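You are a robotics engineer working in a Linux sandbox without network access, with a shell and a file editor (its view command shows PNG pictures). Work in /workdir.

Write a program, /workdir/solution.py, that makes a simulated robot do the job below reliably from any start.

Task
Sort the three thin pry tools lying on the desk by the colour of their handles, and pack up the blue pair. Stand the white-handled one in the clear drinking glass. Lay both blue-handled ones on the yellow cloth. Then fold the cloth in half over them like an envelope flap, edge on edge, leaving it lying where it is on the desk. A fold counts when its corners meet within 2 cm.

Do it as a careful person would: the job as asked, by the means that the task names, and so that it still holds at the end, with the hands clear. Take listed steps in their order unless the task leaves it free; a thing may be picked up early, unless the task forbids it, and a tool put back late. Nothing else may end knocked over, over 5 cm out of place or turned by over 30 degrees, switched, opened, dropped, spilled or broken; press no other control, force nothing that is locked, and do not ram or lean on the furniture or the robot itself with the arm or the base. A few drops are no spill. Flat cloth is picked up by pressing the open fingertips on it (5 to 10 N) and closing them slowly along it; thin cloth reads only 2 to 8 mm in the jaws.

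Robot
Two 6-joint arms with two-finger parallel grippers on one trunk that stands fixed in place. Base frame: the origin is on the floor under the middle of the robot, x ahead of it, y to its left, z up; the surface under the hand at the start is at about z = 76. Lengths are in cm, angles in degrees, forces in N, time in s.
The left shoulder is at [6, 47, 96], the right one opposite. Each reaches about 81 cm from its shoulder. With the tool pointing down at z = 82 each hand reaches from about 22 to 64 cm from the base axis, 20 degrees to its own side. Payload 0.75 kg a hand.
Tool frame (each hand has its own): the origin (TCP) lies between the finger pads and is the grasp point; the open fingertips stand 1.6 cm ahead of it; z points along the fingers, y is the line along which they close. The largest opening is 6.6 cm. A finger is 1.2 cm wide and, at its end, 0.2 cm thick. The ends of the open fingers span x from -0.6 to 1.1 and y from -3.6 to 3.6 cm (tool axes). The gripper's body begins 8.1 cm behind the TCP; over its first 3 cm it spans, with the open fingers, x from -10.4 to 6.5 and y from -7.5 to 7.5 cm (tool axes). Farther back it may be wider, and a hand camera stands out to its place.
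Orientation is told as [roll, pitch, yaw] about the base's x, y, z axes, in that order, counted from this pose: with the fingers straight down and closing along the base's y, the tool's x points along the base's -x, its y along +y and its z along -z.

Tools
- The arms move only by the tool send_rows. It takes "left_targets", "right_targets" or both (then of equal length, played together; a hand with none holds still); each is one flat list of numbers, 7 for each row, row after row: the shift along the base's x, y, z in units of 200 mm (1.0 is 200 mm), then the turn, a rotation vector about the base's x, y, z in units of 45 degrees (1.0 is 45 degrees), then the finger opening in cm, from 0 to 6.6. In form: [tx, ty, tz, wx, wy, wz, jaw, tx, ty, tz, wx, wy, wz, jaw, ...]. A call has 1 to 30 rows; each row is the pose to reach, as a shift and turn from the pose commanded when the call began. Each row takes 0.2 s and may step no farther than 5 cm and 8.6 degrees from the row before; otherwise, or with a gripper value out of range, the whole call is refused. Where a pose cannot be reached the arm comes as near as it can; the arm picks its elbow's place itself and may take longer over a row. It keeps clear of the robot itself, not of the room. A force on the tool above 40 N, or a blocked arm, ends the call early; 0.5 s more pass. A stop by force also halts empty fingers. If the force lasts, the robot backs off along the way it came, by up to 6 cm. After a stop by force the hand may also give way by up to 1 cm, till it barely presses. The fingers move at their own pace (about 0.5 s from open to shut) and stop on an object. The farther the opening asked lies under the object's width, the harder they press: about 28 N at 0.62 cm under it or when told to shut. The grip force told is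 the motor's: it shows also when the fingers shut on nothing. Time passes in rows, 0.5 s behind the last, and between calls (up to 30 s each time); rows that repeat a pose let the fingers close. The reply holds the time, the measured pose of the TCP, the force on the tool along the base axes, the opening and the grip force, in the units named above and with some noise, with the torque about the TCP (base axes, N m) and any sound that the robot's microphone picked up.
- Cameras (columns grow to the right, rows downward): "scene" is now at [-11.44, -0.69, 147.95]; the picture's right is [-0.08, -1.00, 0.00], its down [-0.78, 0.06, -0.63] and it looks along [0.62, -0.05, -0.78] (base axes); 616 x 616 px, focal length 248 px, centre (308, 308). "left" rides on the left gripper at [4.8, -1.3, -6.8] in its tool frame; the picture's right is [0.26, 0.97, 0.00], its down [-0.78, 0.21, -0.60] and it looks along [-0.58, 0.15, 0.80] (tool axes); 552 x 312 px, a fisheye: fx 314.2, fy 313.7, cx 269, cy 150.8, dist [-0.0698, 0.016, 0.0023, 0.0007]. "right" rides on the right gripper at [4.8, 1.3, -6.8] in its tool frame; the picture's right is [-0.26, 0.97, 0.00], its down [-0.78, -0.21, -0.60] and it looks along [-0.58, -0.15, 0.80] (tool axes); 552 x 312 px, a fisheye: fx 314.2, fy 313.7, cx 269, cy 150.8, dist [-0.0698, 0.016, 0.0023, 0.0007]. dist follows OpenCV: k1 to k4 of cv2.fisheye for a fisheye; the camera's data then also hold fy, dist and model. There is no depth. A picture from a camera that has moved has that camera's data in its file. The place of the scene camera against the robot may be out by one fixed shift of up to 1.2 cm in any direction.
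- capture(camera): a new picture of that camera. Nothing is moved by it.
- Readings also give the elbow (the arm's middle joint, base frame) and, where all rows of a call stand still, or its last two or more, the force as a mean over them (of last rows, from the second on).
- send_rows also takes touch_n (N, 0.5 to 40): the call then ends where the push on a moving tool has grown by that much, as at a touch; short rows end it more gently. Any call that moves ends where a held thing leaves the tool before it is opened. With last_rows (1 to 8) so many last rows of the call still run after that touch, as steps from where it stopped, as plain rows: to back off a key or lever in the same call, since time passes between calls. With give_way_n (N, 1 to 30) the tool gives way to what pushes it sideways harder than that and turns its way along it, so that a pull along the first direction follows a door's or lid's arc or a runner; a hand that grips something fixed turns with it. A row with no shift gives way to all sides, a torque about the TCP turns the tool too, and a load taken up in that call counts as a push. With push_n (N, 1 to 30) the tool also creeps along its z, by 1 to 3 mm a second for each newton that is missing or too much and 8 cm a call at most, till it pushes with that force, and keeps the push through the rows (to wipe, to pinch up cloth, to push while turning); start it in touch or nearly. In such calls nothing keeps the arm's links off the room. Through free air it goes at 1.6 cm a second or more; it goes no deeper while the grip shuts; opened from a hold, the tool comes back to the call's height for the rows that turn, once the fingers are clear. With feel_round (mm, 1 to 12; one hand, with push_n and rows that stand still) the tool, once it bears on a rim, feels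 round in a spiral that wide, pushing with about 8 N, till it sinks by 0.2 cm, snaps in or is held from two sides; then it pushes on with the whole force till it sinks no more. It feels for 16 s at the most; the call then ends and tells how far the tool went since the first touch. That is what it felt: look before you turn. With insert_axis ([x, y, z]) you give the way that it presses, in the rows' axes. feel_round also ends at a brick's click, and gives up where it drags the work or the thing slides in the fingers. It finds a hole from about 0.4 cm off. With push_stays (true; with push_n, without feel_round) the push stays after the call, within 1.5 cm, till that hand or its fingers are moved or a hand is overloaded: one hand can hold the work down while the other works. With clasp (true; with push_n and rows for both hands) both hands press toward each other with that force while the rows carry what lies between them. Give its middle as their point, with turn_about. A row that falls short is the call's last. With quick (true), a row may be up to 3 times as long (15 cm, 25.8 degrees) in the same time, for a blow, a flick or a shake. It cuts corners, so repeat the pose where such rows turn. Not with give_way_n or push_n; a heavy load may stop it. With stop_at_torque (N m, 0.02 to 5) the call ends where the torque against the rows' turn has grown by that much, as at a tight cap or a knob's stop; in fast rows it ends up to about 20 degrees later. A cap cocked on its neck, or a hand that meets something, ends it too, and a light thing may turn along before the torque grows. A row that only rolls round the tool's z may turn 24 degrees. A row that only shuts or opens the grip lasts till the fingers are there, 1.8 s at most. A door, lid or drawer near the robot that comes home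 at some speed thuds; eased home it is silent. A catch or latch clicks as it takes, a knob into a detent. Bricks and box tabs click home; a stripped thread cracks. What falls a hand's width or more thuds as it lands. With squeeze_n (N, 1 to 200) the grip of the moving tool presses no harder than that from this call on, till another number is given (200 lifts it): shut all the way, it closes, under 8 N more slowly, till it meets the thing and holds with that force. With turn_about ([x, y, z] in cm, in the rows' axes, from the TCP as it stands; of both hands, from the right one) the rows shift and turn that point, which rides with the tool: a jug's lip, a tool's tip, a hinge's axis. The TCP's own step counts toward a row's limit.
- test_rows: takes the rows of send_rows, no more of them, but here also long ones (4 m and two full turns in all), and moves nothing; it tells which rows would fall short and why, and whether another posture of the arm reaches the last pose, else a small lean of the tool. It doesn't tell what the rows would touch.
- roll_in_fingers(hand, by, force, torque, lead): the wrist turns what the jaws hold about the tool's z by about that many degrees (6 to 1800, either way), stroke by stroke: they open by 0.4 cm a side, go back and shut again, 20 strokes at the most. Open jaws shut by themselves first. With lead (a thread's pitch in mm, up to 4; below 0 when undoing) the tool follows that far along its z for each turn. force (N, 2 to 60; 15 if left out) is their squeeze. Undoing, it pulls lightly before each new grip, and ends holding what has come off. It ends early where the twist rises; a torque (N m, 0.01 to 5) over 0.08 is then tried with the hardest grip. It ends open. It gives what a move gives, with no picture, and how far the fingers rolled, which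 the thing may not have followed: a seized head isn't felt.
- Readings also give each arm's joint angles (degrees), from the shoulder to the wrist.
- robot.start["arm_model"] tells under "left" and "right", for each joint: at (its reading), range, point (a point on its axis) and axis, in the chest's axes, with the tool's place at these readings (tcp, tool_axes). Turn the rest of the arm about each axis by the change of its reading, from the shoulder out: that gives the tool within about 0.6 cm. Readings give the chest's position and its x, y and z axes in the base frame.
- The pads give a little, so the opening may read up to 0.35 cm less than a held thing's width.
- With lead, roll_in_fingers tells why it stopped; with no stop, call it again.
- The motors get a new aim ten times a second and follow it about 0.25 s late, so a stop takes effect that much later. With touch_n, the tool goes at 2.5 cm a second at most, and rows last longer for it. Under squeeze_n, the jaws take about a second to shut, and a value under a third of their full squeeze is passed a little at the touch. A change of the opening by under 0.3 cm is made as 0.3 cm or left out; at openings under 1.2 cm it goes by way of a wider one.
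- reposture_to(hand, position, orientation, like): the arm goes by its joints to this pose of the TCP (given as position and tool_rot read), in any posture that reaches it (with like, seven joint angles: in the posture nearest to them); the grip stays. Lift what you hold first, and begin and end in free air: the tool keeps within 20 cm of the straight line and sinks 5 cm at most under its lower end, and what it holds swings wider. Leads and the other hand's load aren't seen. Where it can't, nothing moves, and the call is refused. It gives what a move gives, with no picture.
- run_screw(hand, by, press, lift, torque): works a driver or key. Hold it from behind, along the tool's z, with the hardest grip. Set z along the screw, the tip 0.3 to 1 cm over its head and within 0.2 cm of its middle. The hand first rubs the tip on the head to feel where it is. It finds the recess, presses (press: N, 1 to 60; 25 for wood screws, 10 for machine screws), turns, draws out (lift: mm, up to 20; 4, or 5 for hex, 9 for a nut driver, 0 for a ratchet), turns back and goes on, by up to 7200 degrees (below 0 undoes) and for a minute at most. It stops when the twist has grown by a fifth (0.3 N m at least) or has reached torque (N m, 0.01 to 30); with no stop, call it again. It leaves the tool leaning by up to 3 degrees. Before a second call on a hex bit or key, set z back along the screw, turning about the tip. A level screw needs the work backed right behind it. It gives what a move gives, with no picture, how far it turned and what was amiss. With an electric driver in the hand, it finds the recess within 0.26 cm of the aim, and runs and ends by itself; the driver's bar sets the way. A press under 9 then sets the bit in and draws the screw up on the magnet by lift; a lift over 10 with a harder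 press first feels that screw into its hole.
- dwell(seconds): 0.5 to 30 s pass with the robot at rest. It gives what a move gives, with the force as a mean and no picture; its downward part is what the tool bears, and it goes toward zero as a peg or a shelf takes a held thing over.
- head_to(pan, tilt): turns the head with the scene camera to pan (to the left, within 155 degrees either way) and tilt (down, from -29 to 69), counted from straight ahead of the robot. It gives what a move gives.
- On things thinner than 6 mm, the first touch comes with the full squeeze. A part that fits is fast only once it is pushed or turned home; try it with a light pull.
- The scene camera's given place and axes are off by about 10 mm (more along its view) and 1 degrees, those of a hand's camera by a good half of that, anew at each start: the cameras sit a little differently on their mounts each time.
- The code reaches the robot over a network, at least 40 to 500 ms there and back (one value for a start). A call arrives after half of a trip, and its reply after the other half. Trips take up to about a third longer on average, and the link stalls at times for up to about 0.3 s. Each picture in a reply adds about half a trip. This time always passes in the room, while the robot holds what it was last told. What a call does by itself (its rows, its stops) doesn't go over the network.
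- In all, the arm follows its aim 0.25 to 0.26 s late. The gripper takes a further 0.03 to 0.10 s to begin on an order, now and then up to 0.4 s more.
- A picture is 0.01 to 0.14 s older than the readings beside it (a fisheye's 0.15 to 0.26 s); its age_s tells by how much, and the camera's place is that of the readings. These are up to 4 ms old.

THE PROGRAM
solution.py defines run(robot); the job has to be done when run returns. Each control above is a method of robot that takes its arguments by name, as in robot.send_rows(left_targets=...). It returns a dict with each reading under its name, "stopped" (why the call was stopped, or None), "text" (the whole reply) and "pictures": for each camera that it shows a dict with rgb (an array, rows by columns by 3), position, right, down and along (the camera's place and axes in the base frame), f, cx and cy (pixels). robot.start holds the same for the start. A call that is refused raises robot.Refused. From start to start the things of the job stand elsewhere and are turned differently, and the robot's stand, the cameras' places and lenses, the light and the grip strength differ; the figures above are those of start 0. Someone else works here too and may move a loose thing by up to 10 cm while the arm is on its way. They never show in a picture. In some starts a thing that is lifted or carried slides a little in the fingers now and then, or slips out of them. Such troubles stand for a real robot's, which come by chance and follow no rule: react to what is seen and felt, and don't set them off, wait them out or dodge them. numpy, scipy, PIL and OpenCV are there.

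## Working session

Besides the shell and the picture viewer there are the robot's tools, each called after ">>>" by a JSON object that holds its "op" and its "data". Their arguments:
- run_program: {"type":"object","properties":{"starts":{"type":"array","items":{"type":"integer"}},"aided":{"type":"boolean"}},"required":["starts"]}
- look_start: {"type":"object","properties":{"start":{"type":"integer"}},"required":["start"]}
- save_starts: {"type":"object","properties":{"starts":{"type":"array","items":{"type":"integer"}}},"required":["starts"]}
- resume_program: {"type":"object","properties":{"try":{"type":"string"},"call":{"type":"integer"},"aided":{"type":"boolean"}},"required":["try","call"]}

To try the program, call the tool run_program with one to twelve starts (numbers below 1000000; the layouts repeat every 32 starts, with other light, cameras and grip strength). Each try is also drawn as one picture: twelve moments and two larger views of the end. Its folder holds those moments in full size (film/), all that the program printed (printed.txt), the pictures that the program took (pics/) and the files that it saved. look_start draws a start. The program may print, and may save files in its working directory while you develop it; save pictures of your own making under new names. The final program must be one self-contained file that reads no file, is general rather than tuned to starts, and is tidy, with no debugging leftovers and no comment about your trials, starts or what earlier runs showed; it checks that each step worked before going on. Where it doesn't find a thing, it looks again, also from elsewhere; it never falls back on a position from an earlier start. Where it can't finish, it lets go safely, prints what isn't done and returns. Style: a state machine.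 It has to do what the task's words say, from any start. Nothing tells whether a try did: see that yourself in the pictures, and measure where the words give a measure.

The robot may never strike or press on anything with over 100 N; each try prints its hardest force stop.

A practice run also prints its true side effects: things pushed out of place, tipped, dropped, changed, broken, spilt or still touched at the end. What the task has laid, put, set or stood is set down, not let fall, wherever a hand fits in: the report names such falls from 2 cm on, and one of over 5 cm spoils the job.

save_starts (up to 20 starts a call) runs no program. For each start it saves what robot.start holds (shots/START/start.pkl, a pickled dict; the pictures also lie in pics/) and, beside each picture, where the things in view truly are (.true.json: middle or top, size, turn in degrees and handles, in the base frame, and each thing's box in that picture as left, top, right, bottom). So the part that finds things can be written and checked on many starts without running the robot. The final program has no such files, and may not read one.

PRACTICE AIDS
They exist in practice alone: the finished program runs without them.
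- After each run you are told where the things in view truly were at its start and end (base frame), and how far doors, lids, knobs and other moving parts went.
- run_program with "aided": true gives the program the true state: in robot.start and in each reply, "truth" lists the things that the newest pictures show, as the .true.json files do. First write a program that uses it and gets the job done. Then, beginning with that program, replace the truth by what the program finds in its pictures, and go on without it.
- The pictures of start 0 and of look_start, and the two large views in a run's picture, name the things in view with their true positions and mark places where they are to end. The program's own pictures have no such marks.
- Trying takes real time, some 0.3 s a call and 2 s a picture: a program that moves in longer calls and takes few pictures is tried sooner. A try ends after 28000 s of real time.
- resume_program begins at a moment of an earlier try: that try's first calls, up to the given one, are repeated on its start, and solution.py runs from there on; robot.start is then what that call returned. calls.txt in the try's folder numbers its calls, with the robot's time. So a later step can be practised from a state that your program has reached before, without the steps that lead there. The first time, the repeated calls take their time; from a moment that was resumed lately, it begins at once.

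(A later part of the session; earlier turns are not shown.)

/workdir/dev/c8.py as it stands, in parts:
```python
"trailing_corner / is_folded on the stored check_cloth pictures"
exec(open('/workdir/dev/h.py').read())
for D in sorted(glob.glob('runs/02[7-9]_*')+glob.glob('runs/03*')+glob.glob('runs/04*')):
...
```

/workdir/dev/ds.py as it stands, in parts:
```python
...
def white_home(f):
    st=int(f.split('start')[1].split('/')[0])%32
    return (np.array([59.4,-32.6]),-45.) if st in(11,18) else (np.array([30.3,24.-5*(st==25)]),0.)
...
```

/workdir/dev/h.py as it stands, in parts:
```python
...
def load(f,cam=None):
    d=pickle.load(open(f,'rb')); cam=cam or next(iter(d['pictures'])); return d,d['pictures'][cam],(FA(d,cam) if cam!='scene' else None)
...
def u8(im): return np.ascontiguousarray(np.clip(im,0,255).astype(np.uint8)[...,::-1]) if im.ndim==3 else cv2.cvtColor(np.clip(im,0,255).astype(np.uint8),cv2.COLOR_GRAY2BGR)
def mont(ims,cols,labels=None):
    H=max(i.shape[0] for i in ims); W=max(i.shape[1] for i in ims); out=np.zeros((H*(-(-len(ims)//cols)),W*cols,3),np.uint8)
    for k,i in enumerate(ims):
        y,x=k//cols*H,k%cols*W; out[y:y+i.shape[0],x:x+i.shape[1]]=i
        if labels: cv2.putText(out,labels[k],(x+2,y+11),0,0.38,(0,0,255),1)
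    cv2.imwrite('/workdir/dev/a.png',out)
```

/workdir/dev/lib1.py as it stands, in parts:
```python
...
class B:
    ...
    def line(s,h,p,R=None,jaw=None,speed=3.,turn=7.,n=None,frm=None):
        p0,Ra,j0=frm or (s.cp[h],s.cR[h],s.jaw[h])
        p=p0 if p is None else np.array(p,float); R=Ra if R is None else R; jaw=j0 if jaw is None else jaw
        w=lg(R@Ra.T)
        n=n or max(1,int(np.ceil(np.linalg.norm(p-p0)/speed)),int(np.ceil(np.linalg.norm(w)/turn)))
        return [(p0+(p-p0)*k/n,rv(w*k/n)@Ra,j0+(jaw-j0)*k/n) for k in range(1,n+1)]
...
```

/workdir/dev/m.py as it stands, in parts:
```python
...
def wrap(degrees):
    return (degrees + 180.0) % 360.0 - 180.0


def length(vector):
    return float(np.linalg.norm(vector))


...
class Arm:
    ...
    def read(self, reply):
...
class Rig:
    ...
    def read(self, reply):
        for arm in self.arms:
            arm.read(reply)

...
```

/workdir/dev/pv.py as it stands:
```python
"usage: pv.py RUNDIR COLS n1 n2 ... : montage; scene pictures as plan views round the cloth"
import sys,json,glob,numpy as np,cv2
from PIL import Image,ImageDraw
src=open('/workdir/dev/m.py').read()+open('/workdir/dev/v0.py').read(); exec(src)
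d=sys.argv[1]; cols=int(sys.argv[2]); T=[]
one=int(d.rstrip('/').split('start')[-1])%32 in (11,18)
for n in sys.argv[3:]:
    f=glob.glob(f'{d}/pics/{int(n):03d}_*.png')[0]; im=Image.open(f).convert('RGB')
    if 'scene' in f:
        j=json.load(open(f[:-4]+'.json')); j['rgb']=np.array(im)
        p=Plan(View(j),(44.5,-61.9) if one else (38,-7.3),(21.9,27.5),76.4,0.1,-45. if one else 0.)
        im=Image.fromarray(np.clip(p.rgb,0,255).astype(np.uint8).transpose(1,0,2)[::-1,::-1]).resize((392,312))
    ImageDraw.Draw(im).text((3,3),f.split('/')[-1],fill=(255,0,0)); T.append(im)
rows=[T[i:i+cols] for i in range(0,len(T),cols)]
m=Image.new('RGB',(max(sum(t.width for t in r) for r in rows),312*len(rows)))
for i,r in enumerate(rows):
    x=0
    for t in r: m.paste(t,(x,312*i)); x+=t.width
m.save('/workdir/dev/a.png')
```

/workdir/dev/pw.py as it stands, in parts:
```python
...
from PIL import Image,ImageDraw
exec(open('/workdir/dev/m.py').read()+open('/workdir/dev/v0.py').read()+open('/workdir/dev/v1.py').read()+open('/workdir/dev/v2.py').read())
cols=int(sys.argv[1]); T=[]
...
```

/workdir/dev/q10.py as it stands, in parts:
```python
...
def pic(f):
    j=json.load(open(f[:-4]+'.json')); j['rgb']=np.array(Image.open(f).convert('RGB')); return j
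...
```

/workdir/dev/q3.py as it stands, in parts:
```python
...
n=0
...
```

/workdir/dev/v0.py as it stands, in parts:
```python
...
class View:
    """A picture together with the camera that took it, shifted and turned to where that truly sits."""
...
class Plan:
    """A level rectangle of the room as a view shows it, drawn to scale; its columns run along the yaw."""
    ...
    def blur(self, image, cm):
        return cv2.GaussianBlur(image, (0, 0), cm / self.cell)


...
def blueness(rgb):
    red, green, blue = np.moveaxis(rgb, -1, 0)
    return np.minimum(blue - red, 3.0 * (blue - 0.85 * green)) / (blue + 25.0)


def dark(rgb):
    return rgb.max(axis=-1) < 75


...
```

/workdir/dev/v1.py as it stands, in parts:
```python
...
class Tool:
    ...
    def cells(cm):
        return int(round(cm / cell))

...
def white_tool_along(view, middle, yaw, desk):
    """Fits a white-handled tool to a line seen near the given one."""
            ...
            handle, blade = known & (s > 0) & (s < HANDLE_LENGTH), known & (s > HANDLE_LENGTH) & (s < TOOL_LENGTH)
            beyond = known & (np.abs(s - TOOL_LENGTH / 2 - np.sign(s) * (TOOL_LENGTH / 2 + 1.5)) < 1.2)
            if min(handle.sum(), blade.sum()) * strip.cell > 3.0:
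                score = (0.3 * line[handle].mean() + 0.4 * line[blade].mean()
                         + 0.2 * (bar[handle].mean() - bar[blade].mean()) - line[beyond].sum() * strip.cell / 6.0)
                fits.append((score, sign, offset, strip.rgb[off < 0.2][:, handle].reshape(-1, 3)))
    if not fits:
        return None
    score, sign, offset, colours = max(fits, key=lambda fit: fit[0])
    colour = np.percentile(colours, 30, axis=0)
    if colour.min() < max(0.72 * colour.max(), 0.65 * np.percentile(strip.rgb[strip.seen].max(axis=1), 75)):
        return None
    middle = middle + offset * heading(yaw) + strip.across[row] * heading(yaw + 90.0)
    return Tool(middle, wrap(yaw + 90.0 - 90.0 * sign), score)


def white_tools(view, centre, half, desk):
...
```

```bash
cd /workdir; cat > dev/q13.py <<'E'
exec(open("/workdir/dev/q10.py").read().split("\nif __name__")[0])
cv2.setNumThreads(1)
def one(f):
    j=pic(f); v=View(j); home,ahead=white_home(f)
    if not 83<v.origin[2]<112 or length(v.origin[:2]-home)>22: return None
    W=[t for t in white_tools(v,home+[2,1],11.,76.) if t.score>0.45 and abs(wrap(2*(t.yaw-ahead)))<50 and length(t.middle-home)<11]
    if not W: return None
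    t=W[0]; return f,t.middle,t.yaw,t.score,abs(wrap(t.yaw-ahead))<90,v.origin[2]-76
if __name__=='__main__':
    runs={}
    for r in sorted(glob.glob('runs/0[3-8]*_start*')):
        if int(r[5:8])>=33 and len(glob.glob(r+'/pics/0[12]*'))>4: runs[r.split('start')[1]]=r
    fs=[f for r in runs.values() for f in sorted(glob.glob(r+'/pics/*t.png')) if 16<int(f.split('/')[-1][:3])<(180 if r[-4:] in('2032','2026') else 62)]
    print(len(runs),len(fs))
    with mp.Pool(2) as p: R=[r for r in p.map(one,fs,10) if r]
    pickle.dump(R,open('dev/wdir.pkl','wb'))
    for lo,hi in((0,16),(16,25),(25,40)):
        S=[r for r in R if lo<r[5]<=hi]; print(lo,hi,len(S),'wrong',sum(not r[4] for r in S))
E
time python3 dev/q13.py
```

```text
213 1483
Still running in the background as job /tmp/bash_jobs.1000/03248dc34b50 (pid 27915).
```

```bash
cd /workdir; cat /tmp/bash_jobs.1000/03248dc34b50/stdout; cat > dev/q14.py <<'E'
exec(open("/workdir/dev/q10.py").read().split("\nif __name__")[0])
R=pickle.load(open('dev/wdir.pkl','rb')); S=[]
for f,m,yaw,score,ok,h in R:
    v=View(pic(f)); s=Plan(v,m,(10.,1.5),76.35,0.05,yaw if ok else yaw+180); S.append((f,ok,h,score,s.rgb.astype(np.float32),s.seen))
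pickle.dump(S,open('dev/wstrips.pkl','wb'))
W=[s for s in S if not s[1]]; G=[s for s in S if s[1]]
rng=np.random.default_rng(0); P=[W[i] for i in rng.permutation(len(W))[:28]]+[G[i] for i in rng.permutation(len(G))[:20]]
mont([u8(s[4]*s[5][...,None]) for s in P],4,[f"{s[0].split('start')[1].replace('/pics/',' ')[:9]} {'ok' if s[1] else 'WRONG'} h{s[2]:.0f} {s[3]:.2f}" for s in P])
E
python3 dev/q14.py
```

```text
213 1483
0 16 427 wrong 7
16 25 285 wrong 37
25 40 470 wrong 162
```

View /workdir/dev/a.png

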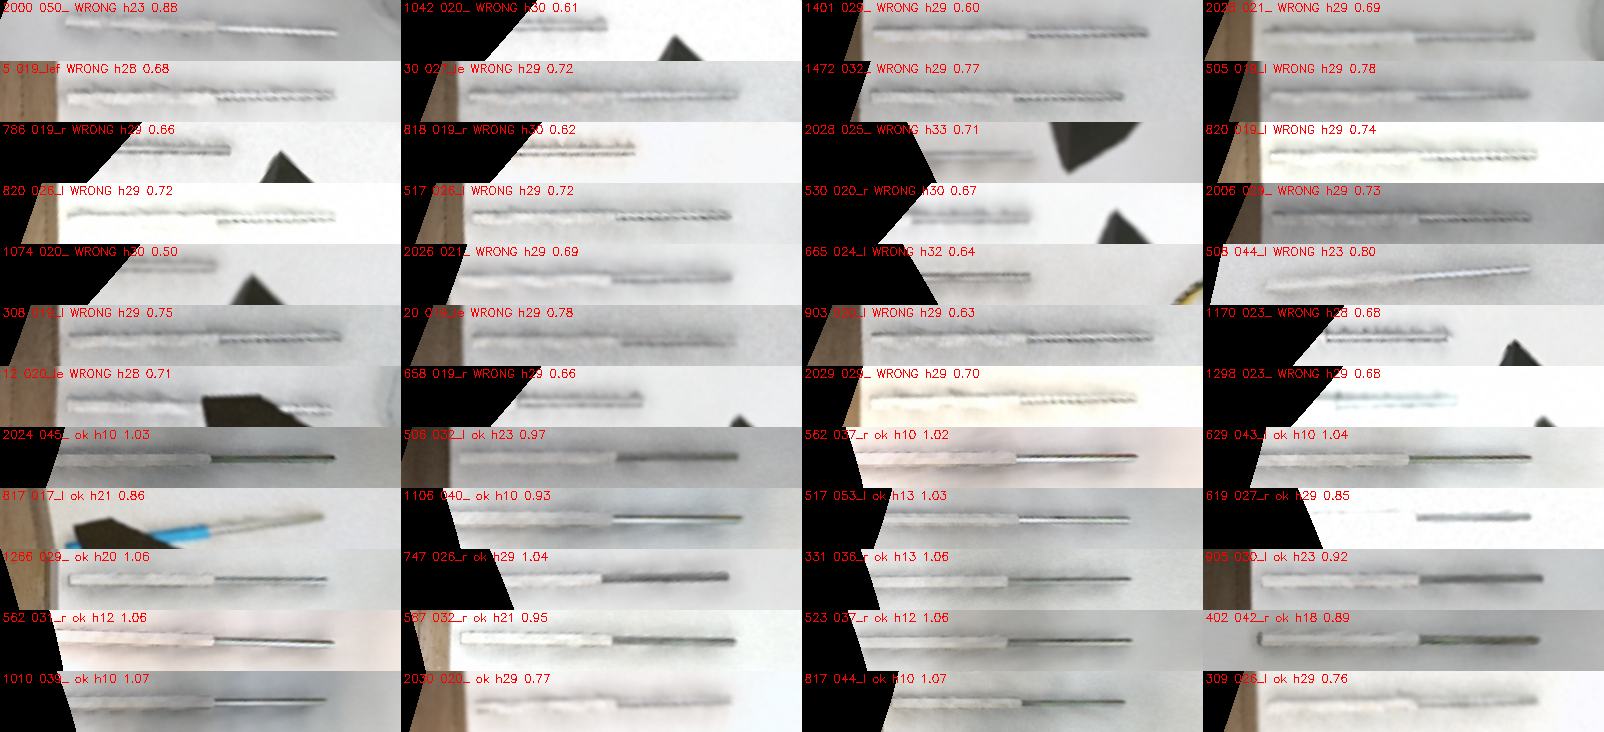

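```bash
cd /workdir; cat > dev/q15.py <<'E'
exec(open("/workdir/dev/h.py").read())
S=pickle.load(open('dev/wstrips.pkl','rb')); al=np.arange(-200,201)*.05; ac=np.arange(-30,31)*.05
def feats(rgb,seen):
    known=(seen&~dark(cv2.GaussianBlur(rgb,(0,0),6)))[np.abs(ac)<0.6].all(0)
    light=np.log(rgb[...,2]+30.); A=known&(al>-6.2)&(al<-1.2); B=known&(al>1.2)&(al<6.2)
    if min(A.sum(),B.sum())<40: return None
    out=[]
    for w in (5,7,11,15,21):
        b=cv2.blur(light-cv2.blur(light,(1,w)),(21,1)); e=b[np.abs(ac)<0.5].std(0)+0.002
        out.append(np.log(np.median(e[B])/np.median(e[A])))
    bar=np.clip((light[np.abs(ac)<.2].mean(0)-light[(np.abs(ac)>.38)&(np.abs(ac)<.65)].mean(0))/.06,-1,1)
    return out+[bar[A].mean()-bar[B].mean()]
F=[(s,feats(s[4],s[5])) for s in S]; F=[(s,f) for s,f in F if f]
for lo,hi in((0,16),(16,25),(25,40)):
    X=np.array([f for s,f in F if lo<s[2]<=hi]); ok=np.array([s[1] for s,f in F if lo<s[2]<=hi])
    print(lo,hi,len(X),'old wrong',(~ok).sum(),'new wrong',(X<0).sum(0)); print('  p1',np.percentile(X,1,0),'p5',np.percentile(X,5,0),'p50',np.percentile(X,50,0))
P=sorted([(f[1],s) for s,f in F if s[2]<25],key=lambda p:p[0])[:16]
mont([u8(s[4]*s[5][...,None]) for _,s in P],4,[f"{s[0].split('start')[1].replace('/pics/',' ')[:9]} {'ok' if s[1] else 'WRONG'} h{s[2]:.0f} {e:.2f}" for e,s in P])
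E
python3 dev/q15.py
```

```text
0 16 426 old wrong 6 new wrong [7 5 5 5 7 7]
  p1 [-0.18 -0.15 -0.15 -0.14 -0.21 -0.28] p5 [0.32 0.44 0.54 0.4  0.29 1.35] p50 [0.77 0.86 0.86 0.8  0.7  2.  ]
16 25 284 old wrong 37 new wrong [24 23 24 26 27 39]
  p1 [-2.12 -2.52 -2.87 -3.01 -3.23 -1.27] p5 [-1.39 -1.72 -2.17 -2.38 -2.51 -0.95] p50 [0.4  0.46 0.57 0.61 0.58 1.99]
25 40 464 old wrong 161 new wrong [ 68  72  97 163 264 160]
  p1 [-2.73 -3.09 -3.3  -3.26 -3.22 -1.26] p5 [-2.07 -2.39 -2.72 -2.77 -2.71 -1.02] p50 [ 0.43  0.43  0.33  0.17 -0.05  1.03]
```

View /workdir/dev/a.png

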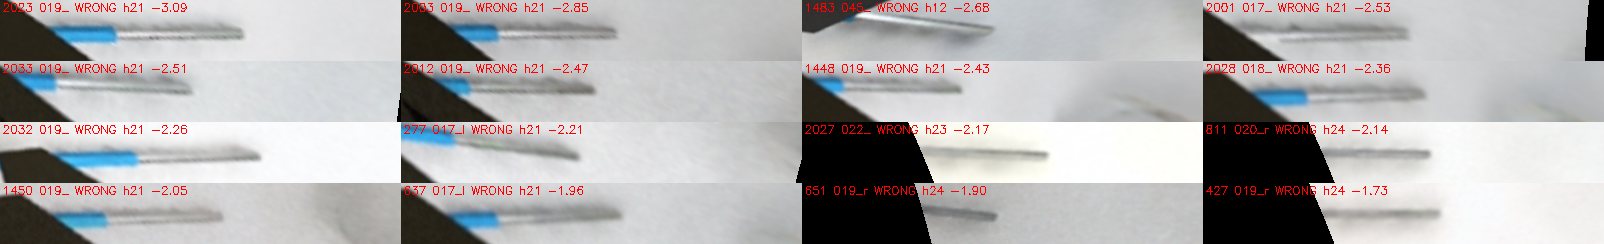

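```bash
cd /workdir; python3 - <<'E'
s=open('dev/q15.py').read()
s=s.replace("if min(A.sum(),B.sum())<40: return None","if min(A.sum(),B.sum())<80 or (blueness(rgb)>0.25).sum()>50 or not known[(al>-7.5)&(al<-5)].all() and not known[np.abs(al)<5].all(): return None")
open('dev/q15.py','w').write(s)
E
python3 dev/q15.py
```

```text
0 16 414 old wrong 1 new wrong [3 1 1 1 2 1]
  p1 [0.09 0.31 0.39 0.2  0.04 0.14] p5 [0.35 0.48 0.57 0.47 0.34 1.57] p50 [0.78 0.86 0.87 0.81 0.7  2.  ]
16 25 256 old wrong 18 new wrong [ 4  3  2  2  3 20]
  p1 [-0.11  0.01  0.17  0.14 -0.04 -1.29] p5 [ 0.09  0.16  0.32  0.34  0.27 -0.4 ] p50 [0.43 0.48 0.59 0.62 0.59 1.99]
25 40 383 old wrong 107 new wrong [ 15  19  42 108 209 106]
  p1 [-0.25 -0.33 -0.45 -0.59 -0.87 -1.08] p5 [ 0.06  0.02 -0.15 -0.36 -0.61 -0.7 ] p50 [ 0.47  0.46  0.36  0.19 -0.04  1.3 ]
```

View /workdir/dev/a.png

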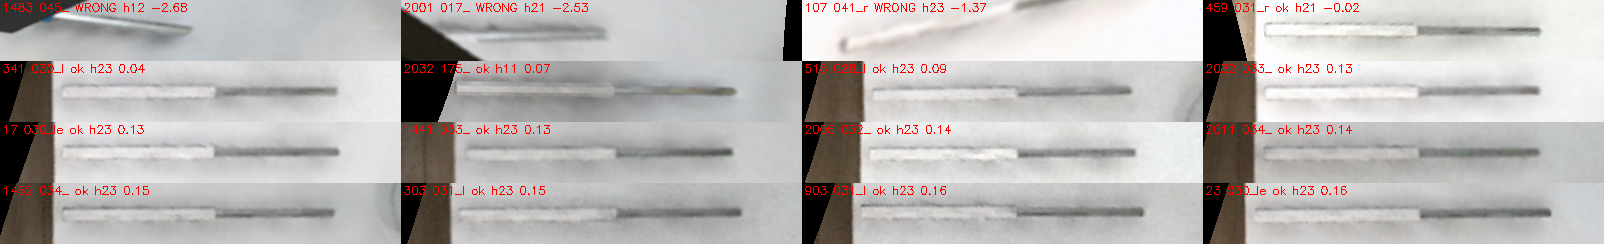

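```bash
cd /workdir; cp dev/v1.py dev/v1_081.py.bak; python3 - <<'E'
s=open('dev/v1.py').read()
old='''    score, sign, offset, colours = max(fits, key=lambda fit: fit[0])
'''
new='''    score, _, offset, _ = max(fits, key=lambda fit: fit[0])
    ends = [known & (np.abs(strip.along - offset - side) < 2.3) for side in (-3.7, 3.7)]
    glint = 0.0
    if np.percentile(np.ptp(left + right, axis=1)[ends[0] | ends[1]], 80) < 0.4:
        # A blade that glints is as bright as the handle, but on a pale ground it is the sharper line.
        fine = cv2.blur(light - cv2.blur(light, (1, strip.cells(0.45) | 1)), (strip.cells(1.0) | 1, 1))
        first, second = (np.median(fine[off < 0.5].std(axis=0)[end]) + 0.002 for end in ends)
        glint = np.clip(np.log(second / first), -0.6, 0.6)
    _, sign, offset, colours = max(fits, key=lambda fit: fit[0] + glint * fit[1])
'''
assert old in s
open('dev/v1.py','w').write(s.replace(old,new))
E
cat > dev/q16.py <<'E'
exec(open("/workdir/dev/q10.py").read().split("\nif __name__")[0])
cv2.setNumThreads(1)
R=pickle.load(open('dev/wdir.pkl','rb')); S={s[0]:s for s in pickle.load(open('dev/wstrips.pkl','rb'))}
al=np.arange(-200,201)*.05; ac=np.arange(-30,31)*.05
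def whole(f):
    rgb,seen=S[f][4:]; known=(seen&~dark(cv2.GaussianBlur(rgb,(0,0),6)))[np.abs(ac)<0.6].all(0)
    return known[np.abs(al)<5].all() and (blueness(rgb)>0.25).sum()<50
def one(r):
    f,m,yaw,score,ok,h=r; t=white_tool_along(View(pic(f)),m,yaw,76.)
    return None if t is None else (abs(wrap(t.yaw-white_home(f)[1]))<90,length(t.middle-m),t.score)
R=[r for r in R if whole(r[0])]
with mp.Pool(2) as p: N=p.map(one,R,20)
for lo,hi in((0,16),(16,25),(25,40)):
    Q=[(r,n) for r,n in zip(R,N) if lo<r[5]<=hi]
    print(lo,hi,len(Q),'old wrong',sum(not r[4] for r,n in Q),'new wrong',sum(n is not None and not n[0] for r,n in Q),'lost',sum(n is None for r,n in Q),'shift when flipped',np.percentile([n[1] for r,n in Q if n and n[0] and not r[4]] or [0],[50,100]))
    if hi<30: print([r[0][5:] for r,n in Q if n is None or not n[0]])
E
time python3 dev/q16.py
```

```text
0 16 416 old wrong 1 new wrong 1 lost 0 shift when flipped [0. 0.]
['080_start1483/pics/045_right.png']
16 25 256 old wrong 18 new wrong 1 lost 0 shift when flipped [0.9  2.11]
['075_start2001/pics/017_left.png']
25 40 393 old wrong 110 new wrong 27 lost 1 shift when flipped [0.11 2.41]
real	1m11.615s
user	2m6.881s
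sys	0m11.589s
```

```bash
cd /workdir; ls runs/082_start2027/pics/*scene.png | tail -4; ls runs/082_start2027/film | tail -4; python3 dev/pv.py runs/082_start2027 4 $(ls runs/082_start2027/pics/*scene.png | tail -4 | sed 's/.*\///; s/_.*//'); python3 -c "
from PIL import Image
a=Image.open('/workdir/dev/a.png'); b=Image.open('/workdir/runs/082_start2027/film.png').crop((0,600,1280,1000)); m=Image.new('RGB',(a.width,a.height+400)); m.paste(a,(0,0)); m.paste(b,(0,a.height)); m.save('/workdir/dev/a.png')"
```

```text
runs/082_start2027/pics/233_scene.png
runs/082_start2027/pics/307_scene.png
runs/082_start2027/pics/381_scene.png
runs/082_start2027/pics/382_scene.png
08_219s.png
09_285s.png
10_350s.png
11_375s.png
```

View /workdir/dev/a.png

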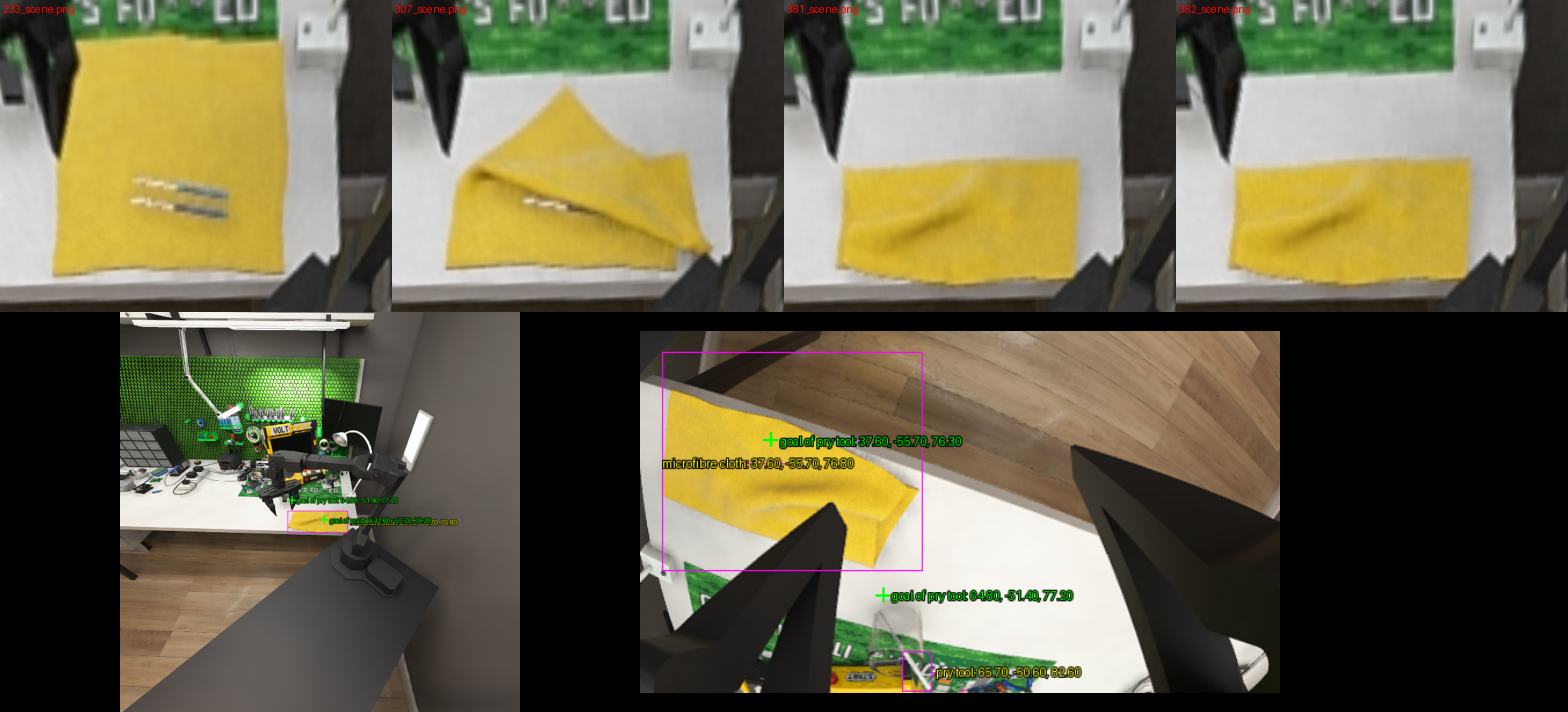

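```bash
cd /workdir; bash dev/final.sh; cp solution.py dev/solution_083.py
```

```text
unused ['_', '__init__']
undefined ['trouble']
1322 lines
```

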